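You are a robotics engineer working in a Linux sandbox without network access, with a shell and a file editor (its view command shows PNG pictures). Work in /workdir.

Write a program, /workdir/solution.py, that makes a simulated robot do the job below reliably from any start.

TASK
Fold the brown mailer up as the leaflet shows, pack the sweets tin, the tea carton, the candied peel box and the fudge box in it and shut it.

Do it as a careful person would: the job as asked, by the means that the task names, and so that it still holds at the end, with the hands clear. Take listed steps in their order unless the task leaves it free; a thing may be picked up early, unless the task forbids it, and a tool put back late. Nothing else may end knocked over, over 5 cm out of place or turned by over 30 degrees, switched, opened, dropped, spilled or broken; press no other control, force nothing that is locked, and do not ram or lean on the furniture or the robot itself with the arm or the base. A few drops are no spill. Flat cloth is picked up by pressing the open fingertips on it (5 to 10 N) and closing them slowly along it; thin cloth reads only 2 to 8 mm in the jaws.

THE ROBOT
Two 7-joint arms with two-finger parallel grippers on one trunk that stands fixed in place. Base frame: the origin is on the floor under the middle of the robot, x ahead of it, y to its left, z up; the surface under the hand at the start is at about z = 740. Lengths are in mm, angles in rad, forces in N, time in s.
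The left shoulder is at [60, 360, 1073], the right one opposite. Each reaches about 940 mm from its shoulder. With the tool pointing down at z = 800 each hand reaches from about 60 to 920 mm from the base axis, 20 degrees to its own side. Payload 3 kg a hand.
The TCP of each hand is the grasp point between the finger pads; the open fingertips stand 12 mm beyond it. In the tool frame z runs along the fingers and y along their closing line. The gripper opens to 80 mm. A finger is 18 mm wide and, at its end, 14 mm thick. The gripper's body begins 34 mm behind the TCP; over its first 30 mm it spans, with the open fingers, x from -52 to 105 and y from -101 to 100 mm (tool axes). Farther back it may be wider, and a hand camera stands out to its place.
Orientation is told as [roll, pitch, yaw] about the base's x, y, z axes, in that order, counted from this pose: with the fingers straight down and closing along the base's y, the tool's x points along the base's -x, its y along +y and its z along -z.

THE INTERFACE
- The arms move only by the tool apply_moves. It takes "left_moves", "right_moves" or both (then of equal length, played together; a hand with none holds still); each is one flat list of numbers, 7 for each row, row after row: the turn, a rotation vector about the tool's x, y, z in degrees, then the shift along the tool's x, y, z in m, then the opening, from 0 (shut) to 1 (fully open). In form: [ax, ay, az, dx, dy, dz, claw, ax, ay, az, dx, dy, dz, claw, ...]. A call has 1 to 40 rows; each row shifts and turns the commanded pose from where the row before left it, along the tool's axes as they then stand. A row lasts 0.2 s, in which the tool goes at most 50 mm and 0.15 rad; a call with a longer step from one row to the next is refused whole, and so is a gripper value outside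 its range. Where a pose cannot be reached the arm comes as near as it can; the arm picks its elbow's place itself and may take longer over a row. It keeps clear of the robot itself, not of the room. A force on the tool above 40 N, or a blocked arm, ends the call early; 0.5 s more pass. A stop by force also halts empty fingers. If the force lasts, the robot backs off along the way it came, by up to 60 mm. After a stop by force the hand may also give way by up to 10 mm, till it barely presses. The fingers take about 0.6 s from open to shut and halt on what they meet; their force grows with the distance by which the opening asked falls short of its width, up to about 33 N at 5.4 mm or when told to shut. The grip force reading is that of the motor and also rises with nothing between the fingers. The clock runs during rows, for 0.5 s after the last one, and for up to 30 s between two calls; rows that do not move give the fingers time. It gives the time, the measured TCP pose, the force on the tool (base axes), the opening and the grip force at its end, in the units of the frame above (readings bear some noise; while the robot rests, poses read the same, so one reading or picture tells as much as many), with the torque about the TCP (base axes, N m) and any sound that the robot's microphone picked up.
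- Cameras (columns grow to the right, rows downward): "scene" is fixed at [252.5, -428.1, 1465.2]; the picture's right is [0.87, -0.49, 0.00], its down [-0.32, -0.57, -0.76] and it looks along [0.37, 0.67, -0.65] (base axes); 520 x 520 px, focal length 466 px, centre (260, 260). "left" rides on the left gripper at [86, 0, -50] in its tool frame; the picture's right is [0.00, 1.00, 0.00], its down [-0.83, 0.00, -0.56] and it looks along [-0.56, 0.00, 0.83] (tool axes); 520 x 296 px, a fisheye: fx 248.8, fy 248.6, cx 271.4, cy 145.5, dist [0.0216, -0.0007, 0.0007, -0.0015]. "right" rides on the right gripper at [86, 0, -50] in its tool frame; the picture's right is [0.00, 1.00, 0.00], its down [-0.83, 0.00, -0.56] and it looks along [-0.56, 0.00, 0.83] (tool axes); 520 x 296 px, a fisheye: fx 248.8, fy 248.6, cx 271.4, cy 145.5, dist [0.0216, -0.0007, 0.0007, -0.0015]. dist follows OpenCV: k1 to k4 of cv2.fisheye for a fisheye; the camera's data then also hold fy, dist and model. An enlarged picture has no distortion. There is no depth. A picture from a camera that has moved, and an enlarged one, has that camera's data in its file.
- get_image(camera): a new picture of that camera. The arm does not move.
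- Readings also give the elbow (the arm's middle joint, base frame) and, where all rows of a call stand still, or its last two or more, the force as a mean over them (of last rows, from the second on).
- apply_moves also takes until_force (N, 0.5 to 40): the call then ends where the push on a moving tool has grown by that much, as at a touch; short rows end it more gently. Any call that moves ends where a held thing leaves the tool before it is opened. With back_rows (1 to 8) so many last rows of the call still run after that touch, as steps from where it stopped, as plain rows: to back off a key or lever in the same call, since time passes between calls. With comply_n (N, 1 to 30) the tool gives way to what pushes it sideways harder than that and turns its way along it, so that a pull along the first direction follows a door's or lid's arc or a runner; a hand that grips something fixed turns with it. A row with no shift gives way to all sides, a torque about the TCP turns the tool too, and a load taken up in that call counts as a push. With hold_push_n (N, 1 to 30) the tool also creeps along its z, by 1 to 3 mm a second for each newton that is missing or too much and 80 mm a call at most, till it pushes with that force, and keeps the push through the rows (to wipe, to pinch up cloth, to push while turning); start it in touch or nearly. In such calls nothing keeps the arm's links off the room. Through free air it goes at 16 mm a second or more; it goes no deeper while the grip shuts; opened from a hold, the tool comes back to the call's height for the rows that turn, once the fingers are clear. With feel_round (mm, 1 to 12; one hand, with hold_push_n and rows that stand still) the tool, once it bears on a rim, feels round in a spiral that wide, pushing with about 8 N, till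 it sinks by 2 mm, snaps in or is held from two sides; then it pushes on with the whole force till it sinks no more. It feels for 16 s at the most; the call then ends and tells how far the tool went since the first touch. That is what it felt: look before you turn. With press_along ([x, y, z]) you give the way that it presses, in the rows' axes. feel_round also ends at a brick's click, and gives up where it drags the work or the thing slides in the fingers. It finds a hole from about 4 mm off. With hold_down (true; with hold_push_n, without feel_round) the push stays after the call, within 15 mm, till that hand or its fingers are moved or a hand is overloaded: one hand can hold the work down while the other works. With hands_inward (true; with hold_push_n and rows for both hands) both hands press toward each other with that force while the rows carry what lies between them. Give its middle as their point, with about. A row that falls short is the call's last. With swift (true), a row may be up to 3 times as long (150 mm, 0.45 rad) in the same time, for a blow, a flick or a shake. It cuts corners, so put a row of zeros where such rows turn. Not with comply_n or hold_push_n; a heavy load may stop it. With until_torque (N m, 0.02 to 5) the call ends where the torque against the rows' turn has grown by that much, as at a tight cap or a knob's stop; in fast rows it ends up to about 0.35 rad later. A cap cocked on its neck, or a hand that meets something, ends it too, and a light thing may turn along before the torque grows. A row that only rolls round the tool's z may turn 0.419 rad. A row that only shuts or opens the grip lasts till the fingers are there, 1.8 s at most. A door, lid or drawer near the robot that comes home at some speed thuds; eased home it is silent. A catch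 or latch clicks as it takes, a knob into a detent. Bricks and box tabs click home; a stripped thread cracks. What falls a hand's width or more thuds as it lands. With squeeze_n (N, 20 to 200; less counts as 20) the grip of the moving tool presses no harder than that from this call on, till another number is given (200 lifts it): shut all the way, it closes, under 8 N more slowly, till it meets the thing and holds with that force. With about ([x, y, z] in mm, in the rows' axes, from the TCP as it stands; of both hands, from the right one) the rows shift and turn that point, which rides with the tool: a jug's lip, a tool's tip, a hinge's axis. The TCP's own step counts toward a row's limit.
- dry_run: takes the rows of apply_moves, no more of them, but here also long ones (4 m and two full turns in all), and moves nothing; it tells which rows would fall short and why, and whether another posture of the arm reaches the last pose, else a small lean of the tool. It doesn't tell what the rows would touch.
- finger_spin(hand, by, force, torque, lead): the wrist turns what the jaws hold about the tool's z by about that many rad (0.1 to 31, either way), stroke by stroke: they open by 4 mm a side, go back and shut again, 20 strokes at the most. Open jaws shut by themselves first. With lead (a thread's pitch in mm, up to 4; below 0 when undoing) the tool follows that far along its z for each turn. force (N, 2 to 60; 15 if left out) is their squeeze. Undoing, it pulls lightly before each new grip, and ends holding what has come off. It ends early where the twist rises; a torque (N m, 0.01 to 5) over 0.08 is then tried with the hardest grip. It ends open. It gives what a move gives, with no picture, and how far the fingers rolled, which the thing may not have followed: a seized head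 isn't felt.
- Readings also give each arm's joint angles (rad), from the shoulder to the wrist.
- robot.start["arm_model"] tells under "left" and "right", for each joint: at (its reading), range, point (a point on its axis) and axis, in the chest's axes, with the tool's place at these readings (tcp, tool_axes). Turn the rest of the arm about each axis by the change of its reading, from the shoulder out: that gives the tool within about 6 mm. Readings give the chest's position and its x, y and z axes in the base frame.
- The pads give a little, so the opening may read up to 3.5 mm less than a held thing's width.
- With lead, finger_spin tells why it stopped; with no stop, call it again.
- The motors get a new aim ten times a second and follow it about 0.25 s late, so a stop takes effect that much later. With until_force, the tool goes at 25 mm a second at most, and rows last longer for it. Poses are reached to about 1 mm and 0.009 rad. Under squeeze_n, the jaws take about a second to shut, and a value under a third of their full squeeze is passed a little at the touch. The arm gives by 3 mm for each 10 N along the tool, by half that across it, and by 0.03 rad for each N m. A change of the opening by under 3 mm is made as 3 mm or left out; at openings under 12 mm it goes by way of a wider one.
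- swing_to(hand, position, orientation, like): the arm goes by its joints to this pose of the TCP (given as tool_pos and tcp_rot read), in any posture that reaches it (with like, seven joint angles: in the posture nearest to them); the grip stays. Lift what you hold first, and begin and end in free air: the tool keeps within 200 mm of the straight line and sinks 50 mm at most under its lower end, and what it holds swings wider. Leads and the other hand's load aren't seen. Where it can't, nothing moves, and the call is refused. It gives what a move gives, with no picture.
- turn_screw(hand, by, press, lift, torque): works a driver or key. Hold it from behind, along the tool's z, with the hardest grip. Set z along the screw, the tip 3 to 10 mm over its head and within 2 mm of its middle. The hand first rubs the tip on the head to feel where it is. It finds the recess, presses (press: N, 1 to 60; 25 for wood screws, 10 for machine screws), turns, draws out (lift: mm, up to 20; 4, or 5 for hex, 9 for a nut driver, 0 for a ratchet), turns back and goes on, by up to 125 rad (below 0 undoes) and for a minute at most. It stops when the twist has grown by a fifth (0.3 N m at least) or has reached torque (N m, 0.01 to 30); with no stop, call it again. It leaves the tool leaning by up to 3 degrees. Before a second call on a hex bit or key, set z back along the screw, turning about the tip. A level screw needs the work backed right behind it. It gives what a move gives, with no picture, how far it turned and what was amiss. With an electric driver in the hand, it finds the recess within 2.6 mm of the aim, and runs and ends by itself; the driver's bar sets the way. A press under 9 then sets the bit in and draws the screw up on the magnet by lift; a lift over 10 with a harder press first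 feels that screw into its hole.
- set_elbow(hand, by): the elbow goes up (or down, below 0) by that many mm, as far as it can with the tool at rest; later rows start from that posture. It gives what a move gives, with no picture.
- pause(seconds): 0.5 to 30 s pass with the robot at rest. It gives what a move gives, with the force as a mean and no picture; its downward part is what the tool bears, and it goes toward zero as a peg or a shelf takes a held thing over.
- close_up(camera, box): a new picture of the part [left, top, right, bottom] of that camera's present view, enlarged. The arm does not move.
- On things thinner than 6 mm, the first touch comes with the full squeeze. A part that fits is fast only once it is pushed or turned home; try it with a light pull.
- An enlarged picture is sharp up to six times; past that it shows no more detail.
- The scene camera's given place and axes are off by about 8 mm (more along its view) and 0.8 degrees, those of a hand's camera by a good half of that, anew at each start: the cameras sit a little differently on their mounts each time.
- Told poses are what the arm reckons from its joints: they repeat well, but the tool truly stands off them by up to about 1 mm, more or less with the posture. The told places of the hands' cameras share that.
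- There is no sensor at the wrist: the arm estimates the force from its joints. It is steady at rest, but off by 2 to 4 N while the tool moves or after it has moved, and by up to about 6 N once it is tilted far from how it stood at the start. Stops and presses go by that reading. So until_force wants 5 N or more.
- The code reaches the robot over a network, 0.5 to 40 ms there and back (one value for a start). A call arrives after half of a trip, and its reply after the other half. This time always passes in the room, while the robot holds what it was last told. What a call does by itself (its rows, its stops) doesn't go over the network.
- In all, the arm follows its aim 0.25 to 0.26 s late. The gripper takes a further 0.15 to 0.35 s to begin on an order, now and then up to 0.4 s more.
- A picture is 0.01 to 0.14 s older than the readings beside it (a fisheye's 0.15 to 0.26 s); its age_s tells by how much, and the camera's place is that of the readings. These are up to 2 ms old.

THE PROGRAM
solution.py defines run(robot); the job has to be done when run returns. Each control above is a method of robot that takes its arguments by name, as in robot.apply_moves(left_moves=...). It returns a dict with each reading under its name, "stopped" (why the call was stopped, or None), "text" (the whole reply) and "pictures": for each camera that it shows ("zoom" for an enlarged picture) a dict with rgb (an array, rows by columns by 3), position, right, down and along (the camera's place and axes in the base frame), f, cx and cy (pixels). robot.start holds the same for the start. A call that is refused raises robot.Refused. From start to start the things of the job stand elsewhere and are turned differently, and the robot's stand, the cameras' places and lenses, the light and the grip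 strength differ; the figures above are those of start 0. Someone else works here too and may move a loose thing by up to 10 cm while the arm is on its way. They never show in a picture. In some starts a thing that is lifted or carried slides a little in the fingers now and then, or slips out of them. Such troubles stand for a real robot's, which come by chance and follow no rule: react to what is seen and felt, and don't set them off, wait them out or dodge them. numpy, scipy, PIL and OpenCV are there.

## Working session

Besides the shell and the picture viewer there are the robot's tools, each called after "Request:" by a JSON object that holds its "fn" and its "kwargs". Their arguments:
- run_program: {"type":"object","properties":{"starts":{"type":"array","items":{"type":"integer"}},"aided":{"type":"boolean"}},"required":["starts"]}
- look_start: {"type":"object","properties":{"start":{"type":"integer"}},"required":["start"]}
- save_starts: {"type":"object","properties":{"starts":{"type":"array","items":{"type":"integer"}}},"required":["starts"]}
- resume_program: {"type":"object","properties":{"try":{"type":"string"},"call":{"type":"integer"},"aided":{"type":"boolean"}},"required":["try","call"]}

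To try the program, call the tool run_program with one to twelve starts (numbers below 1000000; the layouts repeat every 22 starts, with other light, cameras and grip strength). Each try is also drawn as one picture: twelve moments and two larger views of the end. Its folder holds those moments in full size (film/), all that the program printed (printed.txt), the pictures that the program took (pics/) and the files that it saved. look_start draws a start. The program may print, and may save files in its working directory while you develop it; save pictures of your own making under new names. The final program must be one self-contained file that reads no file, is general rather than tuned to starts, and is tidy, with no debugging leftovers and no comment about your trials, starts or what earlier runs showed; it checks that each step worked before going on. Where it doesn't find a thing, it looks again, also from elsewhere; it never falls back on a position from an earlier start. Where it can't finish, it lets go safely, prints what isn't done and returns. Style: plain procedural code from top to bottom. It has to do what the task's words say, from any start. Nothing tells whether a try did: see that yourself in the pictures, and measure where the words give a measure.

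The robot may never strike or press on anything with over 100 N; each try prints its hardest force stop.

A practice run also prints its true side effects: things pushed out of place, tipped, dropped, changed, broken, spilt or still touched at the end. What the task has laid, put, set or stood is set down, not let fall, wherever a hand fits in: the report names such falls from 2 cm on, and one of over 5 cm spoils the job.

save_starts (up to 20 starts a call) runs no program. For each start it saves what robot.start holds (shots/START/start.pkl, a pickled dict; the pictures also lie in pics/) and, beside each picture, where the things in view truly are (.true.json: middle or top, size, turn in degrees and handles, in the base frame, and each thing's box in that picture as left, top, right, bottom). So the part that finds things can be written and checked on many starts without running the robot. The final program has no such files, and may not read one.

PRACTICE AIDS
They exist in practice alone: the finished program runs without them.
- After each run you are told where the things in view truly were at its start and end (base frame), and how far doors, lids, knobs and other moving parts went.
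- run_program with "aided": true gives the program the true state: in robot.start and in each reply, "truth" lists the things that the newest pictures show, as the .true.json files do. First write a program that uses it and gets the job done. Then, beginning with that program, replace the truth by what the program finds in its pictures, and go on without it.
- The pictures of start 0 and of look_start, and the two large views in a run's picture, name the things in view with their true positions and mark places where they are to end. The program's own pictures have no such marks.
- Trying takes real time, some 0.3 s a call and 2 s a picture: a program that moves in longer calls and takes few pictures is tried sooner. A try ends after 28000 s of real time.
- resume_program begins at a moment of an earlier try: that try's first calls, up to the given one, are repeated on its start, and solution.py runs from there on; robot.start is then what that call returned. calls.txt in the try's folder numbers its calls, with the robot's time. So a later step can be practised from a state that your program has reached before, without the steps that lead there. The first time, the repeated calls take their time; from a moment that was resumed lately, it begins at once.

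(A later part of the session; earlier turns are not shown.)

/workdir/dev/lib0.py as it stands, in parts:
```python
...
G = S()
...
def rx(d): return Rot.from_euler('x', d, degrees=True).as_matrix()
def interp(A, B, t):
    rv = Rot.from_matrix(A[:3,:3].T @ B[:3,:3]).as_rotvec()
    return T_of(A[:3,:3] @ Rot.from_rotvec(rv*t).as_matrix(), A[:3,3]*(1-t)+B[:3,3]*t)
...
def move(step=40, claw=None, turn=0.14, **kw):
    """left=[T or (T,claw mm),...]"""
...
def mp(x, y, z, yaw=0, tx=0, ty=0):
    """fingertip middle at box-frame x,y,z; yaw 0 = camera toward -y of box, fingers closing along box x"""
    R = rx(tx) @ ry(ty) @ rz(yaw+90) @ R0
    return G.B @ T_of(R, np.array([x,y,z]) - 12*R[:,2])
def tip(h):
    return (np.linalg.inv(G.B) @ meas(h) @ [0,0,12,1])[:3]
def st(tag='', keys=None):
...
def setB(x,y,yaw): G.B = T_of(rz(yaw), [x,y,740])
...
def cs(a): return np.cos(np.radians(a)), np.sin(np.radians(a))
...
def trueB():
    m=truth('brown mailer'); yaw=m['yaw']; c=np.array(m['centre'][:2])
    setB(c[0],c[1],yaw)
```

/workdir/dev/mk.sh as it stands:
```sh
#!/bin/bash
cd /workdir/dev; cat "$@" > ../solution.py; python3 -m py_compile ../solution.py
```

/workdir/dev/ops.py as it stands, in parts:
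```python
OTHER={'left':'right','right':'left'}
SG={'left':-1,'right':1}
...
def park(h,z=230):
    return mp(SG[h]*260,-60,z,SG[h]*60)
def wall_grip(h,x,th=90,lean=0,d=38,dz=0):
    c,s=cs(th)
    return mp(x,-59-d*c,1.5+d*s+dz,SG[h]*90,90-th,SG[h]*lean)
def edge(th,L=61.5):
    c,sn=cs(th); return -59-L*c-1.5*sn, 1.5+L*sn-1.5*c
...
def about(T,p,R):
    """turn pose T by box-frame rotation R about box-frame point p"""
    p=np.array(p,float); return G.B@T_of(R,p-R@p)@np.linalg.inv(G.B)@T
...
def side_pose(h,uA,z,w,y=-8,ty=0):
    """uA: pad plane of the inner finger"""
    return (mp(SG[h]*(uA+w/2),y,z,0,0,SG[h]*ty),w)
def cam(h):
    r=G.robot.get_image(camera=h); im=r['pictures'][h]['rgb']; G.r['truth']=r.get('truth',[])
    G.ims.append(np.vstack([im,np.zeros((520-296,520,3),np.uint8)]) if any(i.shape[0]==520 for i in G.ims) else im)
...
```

Request:
{"fn": "resume_program", "kwargs": {"try": "021_start2", "call": 31, "aided": true}}

```text
start 2: the program ran to its end; ended at 91 s after 27 calls; force stops 0; side effects: gift box front is still touched; picture: runs/027_start2/film.png
truly, at the start (base frame, mm): brown mailer middle [563.0, 153.0, 741.0], turned -95.0 degrees; sweets tin middle [544.0, 437.0, 750.0], turned -1.0 degrees; brown mailer inside top [567.0, 153.0, 743.0], turned -95.0 degrees; tea carton middle [644.0, 496.0, 750.0], turned 43.0 degrees; candied peel box middle [753.0, 469.0, 749.0], turned 83.0 degrees; fudge box middle [745.0, 365.0, 750.0], turned 179.0 degrees; brown mailer right wall top middle [549.0, -6.0, 741.0], turned to 0.0 degrees (shut 90.0, open 0.0); brown mailer right outer wall middle [552.0, 29.0, 741.0], turned to -0.0 degrees (shut 90.0, open 0.0); brown mailer right inner wall middle [546.0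, -40.0, 741.0], turned to 0.0 degrees (shut 90.0, open 0.0); brown mailer right back ear middle [642.0, 30.0, 741.0], turned to 0.0 degrees (shut 90.0, open 0.0); brown mailer left inner wall middle [581.0, 347.0, 741.0], turned to 0.0 degrees (shut 90.0, open 0.0); brown mailer right front ear middle [464.0, 46.0, 741.0], turned to -0.0 degrees (shut 90.0, open 0.0); holder side middle [567.0, -185.0, 766.0], turned -90.0 degrees; brown mailer left wall top middle [578.0, 313.0, 741.0], turned to 0.0 degrees (shut 90.0, open 0.0); brown mailer left front ear middle [485.0, 277.0, 741.0], turned to -0.0 degrees (shut 90.0, open 0.0); brown mailer right lid wing middle [733.0, 32.0, 741.0], turned to 0.0 degrees (shut 90.0, open 0.0)
truly, at the end (base frame, mm): brown mailer middle [565.0, 153.0, 742.0], turned -94.0 degrees; brown mailer inside top [569.0, 153.0, 743.0], turned -94.0 degrees; candied peel box middle [753.0, 469.0, 749.0], turned 83.0 degrees; fudge box middle [745.0, 365.0, 750.0], turned 179.0 degrees; brown mailer left inner wall middle [572.0, 256.0, 810.0], turned to 47.4 degrees (shut 90.0, open 0.0); brown mailer front wall middle [506.0, 157.0, 773.0], turned to 89.6 degrees (shut 90.0, open 0.0); brown mailer left wall top middle [574.0, 285.0, 794.0], turned to 55.8 degrees (shut 90.0, open 0.0); brown mailer left front ear middle [538.0, 245.0, 772.0], turned to 89.0 degrees (shut 90.0, open 0.0); brown mailer right front ear middle [497.0, 41.0, 772.0], turned to -0.7 degrees (shut 90.0, open 0.0); brown mailer left outer wall middle [573.0, 266.0, 766.0], turned to 50.5 degrees (shut 90.0, open 0.0); brown mailer right outer wall middle [556.0, 28.0, 742.0], turned to 0.4 degrees (shut 90.0, open 0.0); brown mailer right wall top middle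 [554.0, -7.0, 742.0], turned to 1.1 degrees (shut 90.0, open 0.0); brown mailer left back ear middle [662.0, 262.0, 742.0], turned to 0.5 degrees (shut 90.0, open 0.0); brown mailer back wall middle [655.0, 146.0, 742.0], turned to -0.0 degrees (shut 90.0, open 0.0); brown mailer right inner wall middle [551.0, -41.0, 743.0], turned to 0.4 degrees (shut 90.0, open 0.0); brown mailer right back ear middle [646.0, 31.0, 742.0], turned to 1.3 degrees (shut 90.0, open 0.0)
truly, parts that move: brown mailer right wall top turns from 90 (shut) to 0 (open) degrees: 0 at the start, 0 to 3.3 on the way, 1.1 at the end; brown mailer right outer wall turns from 90 (shut) to 0 (open) degrees: -0 at the start, -0 to 2.5 on the way, 0.4 at the end; brown mailer right inner wall turns from 90 (shut) to 0 (open) degrees: 0 at the start, 0 to 0.4 on the way, 0.4 at the end; brown mailer right back ear turns from 90 (shut) to 0 (open) degrees: 0 at the start, 0 to 1.3 on the way, 1.3 at the end; brown mailer left inner wall turns from 90 (shut) to 0 (open) degrees: 0 at the start, 0 to 80.3 on the way, 47.4 at the end; brown mailer right front ear turns from 90 (shut) to 0 (open) degrees: -0 at the start, -0.7 to -0 on the way, -0.7 at the end; brown mailer left wall top turns from 90 (shut) to 0 (open) degrees: 0 at the start, 0 to 99.8 on the way, 55.8 at the end; brown mailer left front ear turns from 90 (shut) to 0 (open) degrees: -0 at the start, -0 to 106.9 on the way, 89 at the end
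t=3 M[ 9.  -0.4 15. ] -94/6
[engaged] t=70.0 |l [-227.3   -7.4   23.8] F[-5 -1  2] o0.0/21 |r [ 41.3 -59.9  43.9] F[ 9 -1  5] o2.8/30 liw=8 fw=90 rfe=-1 lwt=8 low=6 lfe=100 rwt=1 lbe=0 M[ 3.1 -0.8  2. ] -94/0
[40] t=71.7 |l [-202.5   -7.7   69.4] F[-3 -1  1] o0.0/20 |r [ 40.5 -59.8  43.8] F[3 0 3] o2.8/30 liw=14 fw=90 lwt=20 rfe=-1 low=22 lfe=100 rwt=1 lbe=0 M[ 1.1 -0.9  2. ] -94/0
[80] t=73.9 |l [-151.8   -8.5  101.4] F[-3  0  3] o43.7/0 |r [ 40.  -59.9  43.6] F[2 1 4] o2.8/30 liw=12 fw=90 lwt=25 rfe=-1 low=64 lfe=100 rwt=1 lbe=0 M[ 1.1 -0.9  1. ] -94/0
[raised] t=75.1 |l [-130.9   -8.1   88.6] F[-3 -1  3] o43.7/0 |r [ 40.  -59.9  43.6] F[2 0 5] o2.8/30 liw=7 lwt=18 fw=90 rfe=-1 low=83 lfe=100 lbe=0 rwt=1 M[ 1.1 -0.9  1. ] -94/0
[over1] t=76.8 |l [-112.    -8.4   79.3] F[-3 -1  4] o43.5/0 |r [ 40.  -60.   43.6] F[1 0 6] o2.8/30 lwt=41 fw=90 liw=12 low=91 lfe=103 rfe=-1 lbe=0 rwt=1 M[ 1.1 -0.9  1. ] -94/0
[over2] t=78.4 |l [-93.9  -7.7  67.4] F[-3 -1  4] o43.5/0 |r [ 40.3 -59.9  43.6] F[ 3 -1  6] o2.8/30 lwt=79 liw=10 low=91 fw=90 lfe=107 rfe=-1 lbe=0 rwt=1 M[ 1.1 -0.9  1. ] -94/0
[down] t=80.2 |l [-82.8  -8.1  43.1] F[0 1 3] o43.9/0 |r [ 40.3 -59.7  43.6] F[1 1 4] o2.8/30 lwt=100 low=91 liw=33 lfe=96 fw=90 rfe=-1 lbe=0 rwt=1 M[ 1.1 -0.9  1. ] -94/0
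[down2] t=81.3 |l [-88.3  -8.6  27.4] F[ 1 -1  4] o44.2/1 |r [ 40.2 -59.8  43.6] F[2 0 5] o2.8/30 low=90 liw=54 lfe=94 lwt=100 fw=90 rfe=-1 lbe=0 rwt=1 M[ 1.1 -0.9  1. ] -94/0
[w30] t=82.9 |l [-88.6  -8.7  27.6] F[ 3 -2  3] o30.6/1 |r [ 38.9 -60.1  43.7] F[-1  1  5] o2.8/30 low=89 liw=62 lfe=90 lwt=98 fw=90 rfe=-1 lbe=0 rwt=1 M[ 0.1 -1.   1. ] -94/0
[w20] t=84.3 |l [-86.6  -9.1  27.5] F[ 6 -3  4] o21.9/8 |r [ 37.4 -60.2  43.6] F[-6  1  4] o2.8/30 liw=64 low=89 lfe=90 lwt=97 fw=90 rfe=-1 lbe=0 rwt=1 M[-1.9 -1.1  1. ] -94/0
[w14] t=85.8 |l [-87.4  -8.8  28.6] F[ 4 -2  2] o19.1/23 |r [ 37.5 -60.2  43.6] F[-5  1  4] o2.8/30 liw=77 low=89 lfe=90 lwt=88 fw=89 rfe=-1 lbe=0 rwt=1 M[-1.9 -1.1  2. ] -94/0
[w11] t=86.9 |l [-87.5  -8.8  28.6] F[ 4 -2  2] o18.9/23 |r [ 37.5 -60.2  43.7] F[-5  1  4] o2.8/30 liw=78 low=89 lfe=90 lwt=87 fw=89 rfe=-1 lbe=0 rwt=1 M[-1.9 -1.1  2. ] -94/0
[open] t=89.2 |l [-86.5  -9.3  28.2] F[ 1 -2  0] o30.1/0 |r [ 39.2 -60.5  43.6] F[0 1 5] o2.8/30 low=88 liw=80 lfe=89 lwt=79 fw=89 rfe=-1 lbe=0 rwt=1 M[ 0.1 -1.   1. ] -94/0
[away] t=90.5 |l [-89.3  -8.2  89.7] F[ 0 -1  0] o29.9/0 |r [ 39.5 -60.4  43.6] F[0 0 8] o2.8/30 liw=47 fw=90 lwt=56 lfe=89 rfe=-1 low=50 rwt=1 lbe=0 M[ 0.1 -1.   2. ] -94/0
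```

```bash
cd /workdir && tail -12 runs/027_start2/calls.txt | tr '\n' ';' && cat > dev/e13.py <<'E'
def main(robot):
    setB(566,153,-94)
    g=lambda dz=0: wall_grip('right',40,90,25,42,dz)
    h='left';H='right'
    A=lambda u,z,w=0,**k: side_pose(h,u,z,w,**k)
    G.cmd['right']=g(-3); G.cmd['left']=A(67.5,27,44)[0]; G.claw={'left':44/80,'right':0}
    def Pn(w,ty,z=37):
        c,s=cs(ty)
        return (mp(-(94.5-w/2-9*s),-8,z-9*c,0,0,-ty),w)
    move(**{h:[Pn(24,-6)]*3}); st('a')
    for w,ty in ((20,0),(17,5),(14,10),(11,10),(11,5),(11,0),(11,-4)):
        move(**{h:[Pn(w,ty)]*2}); cam(H); st(f'{w},{ty}')
    move(**{h:[A(89.5-15,27,30)]*3}); cam(H); st('open')
    move(**{h:[A(89.5-15,90,30)]},step=20); cam(H); st('away')
E
sh dev/mk.sh lib0.py ops.py e13.py
```

```text
47 80.2 s apply_moves;48 80.2 s get_image;49 81.3 s apply_moves;50 81.4 s get_image;51 82.9 s apply_moves;52 84.3 s apply_moves;53 85.8 s apply_moves;54 86.9 s apply_moves;55 87.0 s get_image;56 89.2 s apply_moves;57 90.5 s apply_moves;58 90.5 s get_image;
```

Request:
{"fn": "resume_program", "kwargs": {"try": "027_start2", "call": 49, "aided": true}}

```text
start 2: the program ran to its end; ended at 94 s after 20 calls; force stops 0; side effects: gift box front is still touched; picture: runs/028_start2/film.png
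truly, at the start (base frame, mm): brown mailer middle [563.0, 153.0, 741.0], turned -95.0 degrees; sweets tin middle [544.0, 437.0, 750.0], turned -1.0 degrees; brown mailer inside top [567.0, 153.0, 743.0], turned -95.0 degrees; tea carton middle [644.0, 496.0, 750.0], turned 43.0 degrees; candied peel box middle [753.0, 469.0, 749.0], turned 83.0 degrees; fudge box middle [745.0, 365.0, 750.0], turned 179.0 degrees; brown mailer right wall top middle [549.0, -6.0, 741.0], turned to 0.0 degrees (shut 90.0, open 0.0); brown mailer right outer wall middle [552.0, 29.0, 741.0], turned to -0.0 degrees (shut 90.0, open 0.0); brown mailer right inner wall middle [546.0, -40.0, 741.0], turned to 0.0 degrees (shut 90.0, open 0.0); brown mailer right back ear middle [642.0, 30.0, 741.0], turned to 0.0 degrees (shut 90.0, open 0.0); brown mailer left inner wall middle [581.0, 347.0, 741.0], turned to 0.0 degrees (shut 90.0, open 0.0); brown mailer right front ear middle [464.0, 46.0, 741.0], turned to -0.0 degrees (shut 90.0, open 0.0); holder side middle [567.0, -185.0, 766.0], turned -90.0 degrees; brown mailer left wall top middle [578.0, 313.0, 741.0], turned to 0.0 degrees (shut 90.0, open 0.0); brown mailer left front ear middle [485.0, 277.0, 741.0], turned to -0.0 degrees (shut 90.0, open 0.0); brown mailer right lid wing middle [733.0, 32.0, 741.0], turned to 0.0 degrees (shut 90.0, open 0.0)
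truly, at the end (base frame, mm): brown mailer middle [565.0, 153.0, 742.0], turned -94.0 degrees; brown mailer inside top [569.0, 152.0, 743.0], turned -94.0 degrees; candied peel box middle [753.0, 469.0, 749.0], turned 83.0 degrees; fudge box middle [745.0, 365.0, 750.0], turned 179.0 degrees; brown mailer left inner wall middle [573.0, 255.0, 809.0], turned to 52.2 degrees (shut 90.0, open 0.0); brown mailer front wall middle [506.0, 157.0, 773.0], turned to 89.7 degrees (shut 90.0, open 0.0); brown mailer left wall top middle [575.0, 284.0, 794.0], turned to 54.6 degrees (shut 90.0, open 0.0); brown mailer left front ear middle [539.0, 245.0, 772.0], turned to 89.0 degrees (shut 90.0, open 0.0); brown mailer right front ear middle [497.0, 41.0, 772.0], turned to -0.7 degrees (shut 90.0, open 0.0); brown mailer left outer wall middle [573.0, 266.0, 766.0], turned to 51.0 degrees (shut 90.0, open 0.0); brown mailer right outer wall middle [556.0, 28.0, 742.0], turned to 0.4 degrees (shut 90.0, open 0.0); brown mailer right wall top middle [554.0, -7.0, 742.0], turned to 1.1 degrees (shut 90.0, open 0.0); brown mailer left back ear middle [663.0, 262.0, 742.0], turned to 0.5 degrees (shut 90.0, open 0.0); brown mailer back wall middle [656.0, 146.0, 742.0], turned to -0.0 degrees (shut 90.0, open 0.0); brown mailer right inner wall middle [551.0, -41.0, 743.0], turned to 0.4 degrees (shut 90.0, open 0.0); brown mailer right back ear middle [646.0, 30.0, 742.0], turned to 1.3 degrees (shut 90.0, open 0.0)
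truly, parts that move: brown mailer right wall top turns from 90 (shut) to 0 (open) degrees: 0 at the start, 0 to 3.3 on the way, 1.1 at the end; brown mailer right outer wall turns from 90 (shut) to 0 (open) degrees: -0 at the start, -0 to 2.5 on the way, 0.4 at the end; brown mailer right inner wall turns from 90 (shut) to 0 (open) degrees: 0 at the start, 0 to 0.4 on the way, 0.4 at the end; brown mailer right back ear turns from 90 (shut) to 0 (open) degrees: 0 at the start, 0 to 1.3 on the way, 1.3 at the end; brown mailer left inner wall turns from 90 (shut) to 0 (open) degrees: 0 at the start, 0 to 93.4 on the way, 52.2 at the end; brown mailer right front ear turns from 90 (shut) to 0 (open) degrees: -0 at the start, -0.7 to -0 on the way, -0.7 at the end; brown mailer left wall top turns from 90 (shut) to 0 (open) degrees: 0 at the start, 0 to 99.8 on the way, 54.6 at the end; brown mailer left front ear turns from 90 (shut) to 0 (open) degrees: -0 at the start, -0 to 106.9 on the way, 89 at the end
[a] t=82.5 |l [-83.2  -8.   28.6] F[-1 -1  4] o24.8/12 |r [ 39.5 -60.3  43.6] F[-1  0  4] o2.8/30 liw=61 low=90 lwt=98 lfe=93 fw=90 rfe=-1 lbe=0 rwt=1 M[ 0.1 -1.   2. ] -94/0
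[20,0] t=84.1 |l [-84.2  -8.   29.1] F[-1  0  4] o20.7/5 |r [ 39.7 -60.3  43.5] F[1 1 5] o2.8/30 liw=70 low=89 lwt=93 lfe=91 fw=90 rfe=-1 lbe=0 rwt=1 M[ 1.1 -0.9  1. ] -94/0
[17,5] t=85.5 |l [-85.2  -7.7  29.4] F[-1 -1  5] o18.2/7 |r [ 39.7 -60.3  43.5] F[2 0 5] o2.8/30 liw=79 low=89 lwt=86 lfe=90 fw=90 rfe=-1 lbe=0 rwt=1 M[ 1.1 -0.9  1. ] -94/0
[14,10] t=87.0 |l [-86.1  -7.8  29.8] F[-3 -1  3] o16.6/13 |r [ 39.8 -60.2  43.5] F[ 2 -1  6] o2.8/30 low=89 liw=86 lwt=82 lfe=90 fw=90 rfe=-1 lbe=0 rwt=1 M[ 1.1 -0.9  1. ] -94/0
[11,10] t=88.5 |l [-86.5  -8.3  29.7] F[3 1 3] o16.1/26 |r [ 39.6 -60.4  43.5] F[0 0 5] o2.8/30 low=89 liw=87 lwt=81 lfe=90 fw=90 rfe=-1 lbe=0 rwt=1 M[ 1.1 -0.9  1. ] -94/0
[11,5] t=90.0 |l [-86.6  -8.1  30.2] F[ 1 -1  5] o15.9/18 |r [ 39.5 -60.4  43.5] F[ 1 -1  6] o2.8/30 liw=88 low=89 lwt=80 lfe=90 fw=90 rfe=-1 lbe=0 rwt=1 M[ 0.1 -1.   1. ] -94/0
[11,0] t=91.0 |l [-87.3  -7.9  30.7] F[ 3 -1  6] o15.9/18 |r [ 39.1 -60.4  43.5] F[0 0 6] o2.8/30 liw=90 low=89 lwt=79 lfe=90 fw=90 rfe=-1 lbe=0 rwt=1 M[ 0.1 -1.   1. ] -94/0
[11,-4] t=91.9 |l [-86.9  -7.8  31.2] F[ 5 -2  8] o16.3/20 |r [ 39.  -60.4  43.5] F[-1  1  5] o2.8/30 liw=93 low=90 lwt=76 lfe=91 fw=90 rfe=-1 lbe=0 rwt=1 M[ 0.1 -1.   1. ] -94/0
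[open] t=93.1 |l [-88.9  -8.2  26.8] F[ 1 -1  1] o30.6/0 |r [ 39.1 -60.4  43.5] F[0 1 4] o2.8/30 low=89 liw=85 lfe=90 lwt=79 fw=90 rfe=-1 lbe=0 rwt=1 M[ 0.1 -1.   1. ] -94/0
[away] t=94.5 |l [-89.3  -8.6  90.5] F[ 1 -1  2] o30.4/0 |r [ 39.4 -60.3  43.5] F[-2  2  5] o2.8/30 liw=52 fw=90 lwt=55 lfe=89 rfe=-1 low=51 rwt=1 lbe=0 M[ 0.1 -1.   2. ] -94/0
```

```bash
cd /workdir && cat > dev/e13.py <<'E'
def main(robot):
    setB(566,153,-94)
    g=lambda dz=0: wall_grip('right',40,90,25,42,dz)
    h='left';H='right'
    A=lambda u,z,w=0,**k: side_pose(h,u,z,w,**k)
    G.cmd['right']=g(-3); G.cmd['left']=A(67.5,27,44)[0]; G.claw={'left':44/80,'right':0}
    def Pn(w,ty,cl=None,z=27):
        # w: horizontal gap between inner tip corner and outer wall
        return (mp(-(94.5-w/2+max(0,-ty)*0.16),-8,z,0,0,-ty),w if cl is None else cl)
    move(**{h:[Pn(26,-12,30)]*2}); st('a')
    move(**{h:[Pn(21,-12,0)]*4}); st('b')
    for w,ty in ((18,-8),(15,-4),(12,0),(10,4),(10,0)):
        move(**{h:[Pn(w,ty,0)]*2}); cam(H); st(f'{w},{ty}')
    move(**{h:[A(89.5-15,27,30)]*3}); cam(H); st('open')
    move(**{h:[A(89.5-15,90,30)]},step=20); cam(H); st('away')
E
sh dev/mk.sh lib0.py ops.py e13.py
```

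```text
(no output)
```

Request:
{"fn": "resume_program", "kwargs": {"try": "027_start2", "call": 49, "aided": true}}

```text
start 2: the program ran to its end; ended at 92 s after 17 calls; force stops 0; side effects: gift box front is still touched; picture: runs/029_start2/film.png
truly, at the start (base frame, mm): brown mailer middle [563.0, 153.0, 741.0], turned -95.0 degrees; sweets tin middle [544.0, 437.0, 750.0], turned -1.0 degrees; brown mailer inside top [567.0, 153.0, 743.0], turned -95.0 degrees; tea carton middle [644.0, 496.0, 750.0], turned 43.0 degrees; candied peel box middle [753.0, 469.0, 749.0], turned 83.0 degrees; fudge box middle [745.0, 365.0, 750.0], turned 179.0 degrees; brown mailer right wall top middle [549.0, -6.0, 741.0], turned to 0.0 degrees (shut 90.0, open 0.0); brown mailer right outer wall middle [552.0, 29.0, 741.0], turned to -0.0 degrees (shut 90.0, open 0.0); brown mailer right inner wall middle [546.0, -40.0, 741.0], turned to 0.0 degrees (shut 90.0, open 0.0); brown mailer right back ear middle [642.0, 30.0, 741.0], turned to 0.0 degrees (shut 90.0, open 0.0); brown mailer left inner wall middle [581.0, 347.0, 741.0], turned to 0.0 degrees (shut 90.0, open 0.0); brown mailer right front ear middle [464.0, 46.0, 741.0], turned to -0.0 degrees (shut 90.0, open 0.0); holder side middle [567.0, -185.0, 766.0], turned -90.0 degrees; brown mailer left wall top middle [578.0, 313.0, 741.0], turned to 0.0 degrees (shut 90.0, open 0.0); brown mailer left front ear middle [485.0, 277.0, 741.0], turned to -0.0 degrees (shut 90.0, open 0.0); brown mailer right lid wing middle [733.0, 32.0, 741.0], turned to 0.0 degrees (shut 90.0, open 0.0)
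truly, at the end (base frame, mm): brown mailer middle [565.0, 152.0, 742.0], turned -94.0 degrees; sweets tin middle [544.0, 437.0, 750.0], turned -1.0 degrees; brown mailer inside top [569.0, 152.0, 743.0], turned -94.0 degrees; tea carton middle [644.0, 496.0, 750.0], turned 43.0 degrees; candied peel box middle [753.0, 469.0, 749.0], turned 83.0 degrees; fudge box middle [745.0, 365.0, 750.0], turned 179.0 degrees; brown mailer left inner wall middle [573.0, 253.0, 804.0], turned to 64.6 degrees (shut 90.0, open 0.0); brown mailer front wall middle [506.0, 157.0, 773.0], turned to 89.7 degrees (shut 90.0, open 0.0); brown mailer left wall top middle [575.0, 284.0, 794.0], turned to 52.2 degrees (shut 90.0, open 0.0); brown mailer left front ear middle [539.0, 245.0, 772.0], turned to 89.0 degrees (shut 90.0, open 0.0); brown mailer right front ear middle [497.0, 41.0, 772.0], turned to -0.7 degrees (shut 90.0, open 0.0); brown mailer left outer wall middle [573.0, 265.0, 766.0], turned to 51.5 degrees (shut 90.0, open 0.0); brown mailer right outer wall middle [556.0, 28.0, 742.0], turned to 0.4 degrees (shut 90.0, open 0.0); brown mailer right wall top middle [554.0, -7.0, 742.0], turned to 1.1 degrees (shut 90.0, open 0.0); brown mailer left back ear middle [663.0, 262.0, 742.0], turned to 0.5 degrees (shut 90.0, open 0.0); brown mailer back wall middle [656.0, 146.0, 742.0], turned to -0.0 degrees (shut 90.0, open 0.0)
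truly, parts that move: brown mailer right wall top turns from 90 (shut) to 0 (open) degrees: 0 at the start, 0 to 1.2 on the way, 1.1 at the end; brown mailer right outer wall turns from 90 (shut) to 0 (open) degrees: -0 at the start, -0 to 0.4 on the way, 0.4 at the end; brown mailer right inner wall turns from 90 (shut) to 0 (open) degrees: 0 at the start, 0 to 0 on the way, 0 at the end; brown mailer right back ear turns from 90 (shut) to 0 (open) degrees: 0 at the start, 0 to 0 on the way, 0 at the end; brown mailer left inner wall turns from 90 (shut) to 0 (open) degrees: 0 at the start, 0 to 118.9 on the way, 64.6 at the end; brown mailer right front ear turns from 90 (shut) to 0 (open) degrees: -0 at the start, -0.7 to -0 on the way, -0.7 at the end; brown mailer left wall top turns from 90 (shut) to 0 (open) degrees: 0 at the start, 0 to 99.8 on the way, 52.2 at the end; brown mailer left front ear turns from 90 (shut) to 0 (open) degrees: -0 at the start, -0 to 93.9 on the way, 89 at the end
[a] t=82.5 |l [-83.2  -8.3  27. ] F[-1  1  1] o29.0/4 |r [ 39.7 -60.3  43.5] F[-1  0  5] o2.8/30 liw=60 low=90 lfe=93 lwt=99 fw=90 rfe=-1 lbe=0 rwt=1 M[ 1.1 -0.9  2. ] -94/0
[b] t=84.3 |l [-88.7  -7.4  29.4] F[-9 -1 11] o11.7/30 |r [ 41.9 -59.9  43.6] F[ 5 -1  6] o2.8/30 liw=111 low=90 lwt=69 lfe=90 fw=90 rfe=-1 lbe=0 rwt=1 M[ 3.1 -0.8  1. ] -94/0
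[18,-8] t=85.2 |l [-88.3  -7.5  29.2] F[-7  0  8] o10.6/26 |r [ 41.9 -59.9  43.6] F[ 6 -1  5] o2.8/30 liw=113 low=90 lwt=67 lfe=90 fw=90 rfe=-1 lbe=0 rwt=1 M[ 3.1 -0.8  1. ] -94/0
[15,-4] t=86.2 |l [-87.6  -7.7  29.1] F[-4  1  5] o9.4/22 |r [ 41.9 -59.9  43.6] F[ 6 -2  5] o2.8/30 liw=116 low=90 lwt=64 lfe=90 fw=90 rfe=-1 lbe=0 rwt=1 M[ 3.1 -0.8  1. ] -94/0
[12,0] t=87.1 |l [-88.5  -7.7  29.2] F[-1  0  5] o9.0/21 |r [ 40.6 -60.1  43.5] F[3 0 4] o2.8/31 liw=118 low=90 lwt=62 lfe=90 fw=90 rfe=-1 lbe=0 rwt=1 M[ 2.1 -0.9  1. ] -94/0
[10,4] t=88.1 |l [-88.3  -7.8  29.1] F[ 0 -2  5] o9.4/22 |r [ 40.3 -60.   43.5] F[ 2 -1  7] o2.8/30 liw=119 low=90 lfe=90 lwt=61 fw=90 rfe=-1 lbe=0 rwt=1 M[ 1.1 -0.9  2. ] -94/0
[10,0] t=89.1 |l [-89.1  -8.1  28.9] F[ 0 -1  5] o9.0/21 |r [ 40.2 -60.2  43.6] F[ 1 -1  6] o2.8/30 liw=114 low=90 lfe=90 lwt=66 fw=90 rfe=-1 lbe=0 rwt=1 M[ 1.1 -0.9  1. ] -94/0
[open] t=91.1 |l [-88.9  -8.7  28.8] F[ 2 -1  0] o30.1/1 |r [ 39.9 -60.2  43.6] F[ 1 -1  7] o2.8/30 low=89 liw=96 lfe=90 lwt=68 fw=90 rfe=-1 lbe=0 rwt=1 M[ 1.1 -0.9  2. ] -94/0
[away] t=92.4 |l [-89.4  -8.6  89.9] F[0 0 1] o29.9/0 |r [ 39.7 -60.2  43.6] F[0 0 4] o2.8/31 liw=65 fw=90 lwt=52 lfe=89 rfe=-1 low=52 rwt=1 lbe=0 M[ 1.1 -0.9  2. ] -94/0
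```

```bash
cd /workdir && cat > dev/e13.py <<'E'
def main(robot):
    setB(566,153,-94)
    g=lambda dz=0: wall_grip('right',40,90,25,42,dz)
    h='left';H='right'
    A=lambda u,z,w=0,**k: side_pose(h,u,z,w,**k)
    G.cmd['right']=g(-3); G.cmd['left']=A(67.5,27,44)[0]; G.claw={'left':44/80,'right':0}
    def Pn(u,ty,cl=0,z=37):
        c,s=cs(ty)
        return (mp(-(u-9*s),-8,z-9*c,0,0,-ty),cl)
    move(**{h:[Pn(84,-10,30)]*2}); st('a')
    move(**{h:[Pn(88,-10,0)]*4}); st('b')
    for ty in (8,0,-5,-10,-14):
        move(**{h:[Pn(89.5,ty)]*2}); cam(H); st(f'{ty}')
    move(**{h:[Pn(89.5,-14,30)]*3}); cam(H); st('open')
    move(**{h:[Pn(89.5,-5,30),A(89.5-15,90,30)]},step=20); cam(H); st('away')
E
sh dev/mk.sh lib0.py ops.py e13.py
```

```text
(no output)
```

Request:
{"fn": "resume_program", "kwargs": {"try": "027_start2", "call": 49, "aided": true}}

```text
start 2: the program ran to its end; ended at 93 s after 17 calls; force stops 0; side effects: gift box front is still touched; picture: runs/030_start2/film.png
truly, at the start (base frame, mm): brown mailer middle [563.0, 153.0, 741.0], turned -95.0 degrees; sweets tin middle [544.0, 437.0, 750.0], turned -1.0 degrees; brown mailer inside top [567.0, 153.0, 743.0], turned -95.0 degrees; tea carton middle [644.0, 496.0, 750.0], turned 43.0 degrees; candied peel box middle [753.0, 469.0, 749.0], turned 83.0 degrees; fudge box middle [745.0, 365.0, 750.0], turned 179.0 degrees; brown mailer right wall top middle [549.0, -6.0, 741.0], turned to 0.0 degrees (shut 90.0, open 0.0); brown mailer right outer wall middle [552.0, 29.0, 741.0], turned to -0.0 degrees (shut 90.0, open 0.0); brown mailer right inner wall middle [546.0, -40.0, 741.0], turned to 0.0 degrees (shut 90.0, open 0.0); brown mailer right back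 ear middle [642.0, 30.0, 741.0], turned to 0.0 degrees (shut 90.0, open 0.0); brown mailer left inner wall middle [581.0, 347.0, 741.0], turned to 0.0 degrees (shut 90.0, open 0.0); brown mailer right front ear middle [464.0, 46.0, 741.0], turned to -0.0 degrees (shut 90.0, open 0.0); holder side middle [567.0, -185.0, 766.0], turned -90.0 degrees; brown mailer left wall top middle [578.0, 313.0, 741.0], turned to 0.0 degrees (shut 90.0, open 0.0); brown mailer left front ear middle [485.0, 277.0, 741.0], turned to -0.0 degrees (shut 90.0, open 0.0); brown mailer right lid wing middle [733.0, 32.0, 741.0], turned to 0.0 degrees (shut 90.0, open 0.0)
truly, at the end (base frame, mm): brown mailer middle [565.0, 153.0, 741.0], turned -94.0 degrees; sweets tin middle [544.0, 437.0, 750.0], turned -1.0 degrees; brown mailer inside top [569.0, 153.0, 743.0], turned -94.0 degrees; tea carton middle [644.0, 496.0, 750.0], turned 43.0 degrees; candied peel box middle [753.0, 469.0, 749.0], turned 83.0 degrees; fudge box middle [745.0, 365.0, 750.0], turned 179.0 degrees; brown mailer left wall top middle [571.0, 243.0, 805.0], turned to 81.8 degrees (shut 90.0, open 0.0); brown mailer front wall middle [506.0, 157.0, 773.0], turned to 89.7 degrees (shut 90.0, open 0.0); brown mailer left inner wall middle [571.0, 239.0, 774.0], turned to 97.5 degrees (shut 90.0, open 0.0); brown mailer left outer wall middle [571.0, 246.0, 773.0], turned to 89.6 degrees (shut 90.0, open 0.0); brown mailer left front ear middle [538.0, 245.0, 772.0], turned to 89.6 degrees (shut 90.0, open 0.0); brown mailer right front ear middle [497.0, 41.0, 772.0], turned to -0.7 degrees (shut 90.0, open 0.0); brown mailer right outer wall middle [556.0, 28.0, 742.0], turned to 0.4 degrees (shut 90.0, open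 0.0); brown mailer right wall top middle [554.0, -6.0, 742.0], turned to 1.1 degrees (shut 90.0, open 0.0); brown mailer left back ear middle [662.0, 263.0, 742.0], turned to 0.5 degrees (shut 90.0, open 0.0); brown mailer back wall middle [655.0, 147.0, 742.0], turned to -0.0 degrees (shut 90.0, open 0.0)
truly, parts that move: brown mailer right wall top turns from 90 (shut) to 0 (open) degrees: 0 at the start, 0 to 1.2 on the way, 1.1 at the end; brown mailer right outer wall turns from 90 (shut) to 0 (open) degrees: -0 at the start, -0 to 0.4 on the way, 0.4 at the end; brown mailer right inner wall turns from 90 (shut) to 0 (open) degrees: 0 at the start, 0 to 0 on the way, 0 at the end; brown mailer right back ear turns from 90 (shut) to 0 (open) degrees: 0 at the start, 0 to 0 on the way, 0 at the end; brown mailer left inner wall turns from 90 (shut) to 0 (open) degrees: 0 at the start, 0 to 120 on the way, 97.5 at the end; brown mailer right front ear turns from 90 (shut) to 0 (open) degrees: -0 at the start, -0.7 to -0 on the way, -0.7 at the end; brown mailer left wall top turns from 90 (shut) to 0 (open) degrees: 0 at the start, 0 to 99.8 on the way, 81.8 at the end; brown mailer left front ear turns from 90 (shut) to 0 (open) degrees: -0 at the start, -0 to 93.9 on the way, 89.6 at the end
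[a] t=82.5 |l [-84.7  -8.1  28.5] F[ 2 -1  4] o30.4/0 |r [ 39.1 -60.3  43.7] F[-2  0  5] o2.8/30 liw=59 low=90 lwt=99 lfe=93 fw=90 rfe=-1 lbe=0 rwt=1 M[ 0.1 -1.   2. ] -94/0
[b] t=83.9 |l [-91.   -7.8  31.5] F[-7  0 10] o11.3/30 |r [ 39.6 -60.6  43.6] F[0 1 3] o2.8/30 liw=111 low=90 lwt=69 lfe=90 fw=89 rfe=-1 lbe=0 rwt=1 M[ 1.1 -0.9  1. ] -94/0
[8] t=85.2 |l [-88.2  -7.4  31.4] F[-2 -2  8] o10.3/30 |r [ 40.  -60.4  43.5] F[2 0 6] o2.8/31 liw=120 low=90 lwt=60 lfe=90 fw=89 rfe=-1 lbe=0 rwt=1 M[ 1.1 -0.9  2. ] -94/0
[0] t=86.2 |l [-89.6  -7.4  30.8] F[-2 -1  7] o9.0/30 |r [ 39.8 -60.2  43.4] F[0 0 5] o2.8/30 liw=110 low=90 lwt=70 lfe=90 fw=90 rfe=-1 lbe=0 rwt=1 M[ 1.1 -0.9  1. ] -94/0
[-5] t=87.1 |l [-90.2  -7.4  30.4] F[-1  1  3] o9.7/30 |r [ 39.8 -60.1  43.4] F[ 2 -1  8] o2.8/30 liw=105 low=90 lwt=75 lfe=90 fw=90 rfe=-1 lbe=0 rwt=1 M[ 1.1 -0.9  1. ] -94/0
   NOTE ['heard: click, click']
[-10] t=88.1 |l [-91.   -7.5  30.2] F[-3 -1  4] o11.0/30 |r [ 39.7 -60.2  43.4] F[1 0 6] o2.8/30 liw=100 low=90 lwt=81 lfe=90 fw=90 rfe=-1 lbe=0 rwt=1 M[ 0.1 -1.   1. ] -94/0
[-14] t=89.1 |l [-91.3  -7.5  30. ] F[-2 -2  5] o12.4/30 |r [ 39.8 -60.   43.4] F[0 0 6] o2.8/30 liw=97 low=90 lwt=83 lfe=90 fw=90 rfe=-1 lbe=0 rwt=1 M[ 1.1 -0.9  1. ] -94/0
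[open] t=91.5 |l [-91.2  -7.6  30.3] F[-1  1  0] o29.9/0 |r [ 39.1 -60.3  43.5] F[2 0 6] o2.8/30 liw=98 low=90 lwt=82 lfe=90 fw=90 rfe=-1 lbe=0 rwt=1 M[ 0.1 -1.   2. ] -94/0
[away] t=93.2 |l [-88.3  -8.8  90. ] F[-1  0  0] o29.9/0 |r [ 39.2 -60.4  43.5] F[ 1 -1  6] o2.8/30 lwt=82 fw=90 liw=98 low=90 lfe=90 rfe=-1 rwt=1 lbe=0 M[ 0.1 -1.   2. ] -94/0
```

```bash
cd /workdir && cat >> dev/ops.py <<'E'
def press_pose(h,x,y,dz,dy=0,lean=25):
    s=SG[h]
    return mp(x,y+dy,3+9*np.sin(np.radians(lean))+dz,s*90,0,s*lean)
def front_pad(H='left'):
    L=OTHER[H]; s=SG[H]
    hold=lambda dz,dy=0: press_pose(H,s*60,45,dz,dy)
    def pad(y,z,w=80,tx=4,lean=0):
        c,sn=cs(tx); return (mp(-s*55,y+w/2*c,z+w/2*sn,-s*90,tx,-s*lean),w)
    move(**{H:hold(80),L:pad(-127,80)},claw={H:80,L:80})
    move(**{H:hold(5),L:pad(-127,6)},step=20)
    move(**{H:hold(-8,-2),L:pad(-127,-1.5)},step=2.5); st('hold')
    z0=tip(L)[2]-40*np.sin(np.radians(4))
    move(**{L:[pad(-127,z0-0.5),pad(-120.5,z0-0.5),pad(-120.5+4,z0-1)],H:[hold(-8,-2),hold(-8,-2),hold(-8,-4)]},step=1.5); st('pre')
    for ths in ((5,10,15),(20,25,30),(35,40,45)):
        P=[]
        for th in ths:
            ye,ze=edge(th,61.5-4)
            P.append(pad(ye,z0-1+ze))
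        move(**{L:P},step=5); st(f'th{th}')
    P=[]
    for th,w,low,tx,lean in ((55,60,6,4,5),(65,45,10,3,10),(75,30,13,2,15),(85,16,15,0,20)):
        ye,ze=edge(th); P.append(pad(ye,ze-low,w,tx,lean))
    g=wall_grip(L,-s*55,90,25,46)
    move(**{L:P+[(g,10),(g,0),(g,0)],H:hold(-6,-2)},step=10); st('grip')
    move(**{H:hold(30)},step=20); st('up')
    move(**{H:[hold(100),park(H)]})
def twist(L,top=122):
    s=SG[L]
    g=lambda th,dz=0: wall_grip(L,s*55,th,25,46,dz)
    move(**{L:[g(90,-2),g(105,-2),g(top,-2)]},turn=0.1); cam(L); st('twist')
    G.r=G.robot.pause(seconds=3)
    move(**{L:[g(105,-2),g(90,0)]},turn=0.1); st('back')
def base_pose(L,th,phi):
    s=SG[L]
    return about(wall_grip(L,s*55,phi,25,46),[0,59,1.5],rx(-th))
def raise_base(L,top=58):
    H=OTHER[L]; s=SG[H]
    hold=lambda dz,dy=0: press_pose(H,s*50,137,dz,dy)
    move(**{H:[hold(100),hold(5)]},claw=80,step=30)
    move(**{H:[hold(-5,-2)]},step=2.5); st('press')
    f=lambda th: base_pose(L,th,np.interp(th,(0,30,60),(90,65,58)))
    move(**{L:[f(t) for t in np.linspace(10,top,6)]},step=15); cam(L); st('raised')
    G.r=G.robot.pause(seconds=1.5)
    move(**{L:[f(t) for t in np.linspace(top-10,0,6)]},step=15); st('lowered')
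    move(**{H:[hold(3),mp(s*50,110,60,s*90,0,s*25),mp(s*70,60,130,s*90,0,s*25)]},step=15); cam(H); st('free')
E
cat > dev/e14.py <<'E'
def main(robot):
    trueB()
    move(left=park('left'),right=park('right'))
    front_pad('left')
    twist('right')
    raise_base('right')
E
sh dev/mk.sh lib0.py ops.py e14.py
```

```text
(no output)
```

Request:
{"fn": "run_program", "kwargs": {"starts": [1], "aided": true}}

```text
start 1: the program ran to its end; ended at 1 s after 1 calls; force stops 0; side effects: none; picture: runs/031_start1/film.png
truly, at the start (base frame, mm): brown mailer middle [434.0, 127.0, 741.0], turned -100.0 degrees; sweets tin middle [633.0, 286.0, 750.0], turned -161.0 degrees; brown mailer inside top [438.0, 126.0, 743.0], turned -100.0 degrees; tea carton middle [424.0, 451.0, 750.0], turned 10.0 degrees; candied peel box middle [514.0, 452.0, 749.0], turned -110.0 degrees; fudge box middle [674.0, 453.0, 750.0], turned 148.0 degrees; brown mailer right back ear middle [502.0, -4.0, 741.0], turned to 0.0 degrees (shut 90.0, open 0.0); brown mailer back wall middle [524.0, 111.0, 741.0], turned to -0.0 degrees (shut 90.0, open 0.0); brown mailer right outer wall middle [412.0, 4.0, 741.0], turned to -0.0 degrees (shut 90.0, open 0.0); brown mailer right wall top middle [406.0, -31.0, 741.0], turned to 0.0 degrees (shut 90.0, open 0.0); brown mailer right lid wing middle [593.0, -9.0, 741.0], turned to 0.0 degrees (shut 90.0, open 0.0); brown mailer lid middle [611.0, 95.0, 741.0], turned to -0.0 degrees (shut 90.0, open 0.0); brown mailer right inner wall middle [400.0, -65.0, 741.0], turned to 0.0 degrees (shut 90.0, open 0.0); brown mailer right front ear middle [326.0, 28.0, 741.0], turned to -0.0 degrees (shut 90.0, open 0.0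); brown mailer front wall middle [346.0, 143.0, 741.0], turned to 0.0 degrees (shut 90.0, open 0.0); brown mailer left back ear middle [543.0, 225.0, 741.0], turned to 0.0 degrees (shut 90.0, open 0.0)
truly, at the end (base frame, mm): brown mailer middle [434.0, 127.0, 741.0], turned -100.0 degrees; sweets tin middle [633.0, 286.0, 750.0], turned -161.0 degrees; brown mailer inside top [438.0, 126.0, 743.0], turned -100.0 degrees; tea carton middle [424.0, 451.0, 750.0], turned 10.0 degrees; candied peel box middle [514.0, 452.0, 749.0], turned -110.0 degrees; fudge box middle [674.0, 453.0, 750.0], turned 148.0 degrees; brown mailer right outer wall middle [412.0, 4.0, 741.0], turned to -0.0 degrees (shut 90.0, open 0.0); brown mailer right back ear middle [502.0, -4.0, 741.0], turned to 0.0 degrees (shut 90.0, open 0.0); brown mailer right wall top middle [406.0, -31.0, 741.0], turned to 0.0 degrees (shut 90.0, open 0.0); brown mailer right inner wall middle [400.0, -65.0, 741.0], turned to 0.0 degrees (shut 90.0, open 0.0); brown mailer back wall middle [524.0, 111.0, 741.0], turned to -0.0 degrees (shut 90.0, open 0.0); brown mailer right front ear middle [326.0, 28.0, 741.0], turned to -0.0 degrees (shut 90.0, open 0.0); brown mailer right lid wing middle [593.0, -9.0, 741.0], turned to 0.0 degrees (shut 90.0, open 0.0); brown mailer front wall middle [346.0, 143.0, 741.0], turned to 0.0 degrees (shut 90.0, open 0.0); brown mailer lid middle [611.0, 95.0, 741.0], turned to -0.0 degrees (shut 90.0, open 0.0); brown mailer left front ear middle [367.0, 257.0, 741.0], turned to -0.0 degrees (shut 90.0, open 0.0)
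truly, parts that move: brown mailer right back ear turns from 90 (shut) to 0 (open) degrees: 0 at the start, 0 to 0 on the way, 0 at the end; brown mailer back wall turns from 90 (shut) to 0 (open) degrees: -0 at the start, -0 to -0 on the way, -0 at the end; brown mailer right outer wall turns from 90 (shut) to 0 (open) degrees: -0 at the start, -0 to -0 on the way, -0 at the end; brown mailer right wall top turns from 90 (shut) to 0 (open) degrees: 0 at the start, 0 to 0 on the way, 0 at the end; brown mailer right lid wing turns from 90 (shut) to 0 (open) degrees: 0 at the start, 0 to 0 on the way, 0 at the end; brown mailer lid turns from 90 (shut) to 0 (open) degrees: -0 at the start, -0 to -0 on the way, -0 at the end; brown mailer right inner wall turns from 90 (shut) to 0 (open) degrees: 0 at the start, 0 to 0 on the way, 0 at the end; brown mailer right front ear turns from 90 (shut) to 0 (open) degrees: -0 at the start, -0 to -0 on the way, -0 at the end
STOPPED stopped in row 3 (left hand): the arm was blocked; the commanded pose is now the measured one ['the left forearm leant on something, up to 42 N', 'stops so far: 1', 'stopped in row 3 (left hand): the arm was blocked; the commanded pose is now the measured one']
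[fail] t=1.1  M[0. 0. 1.] -100/0
aborted
```

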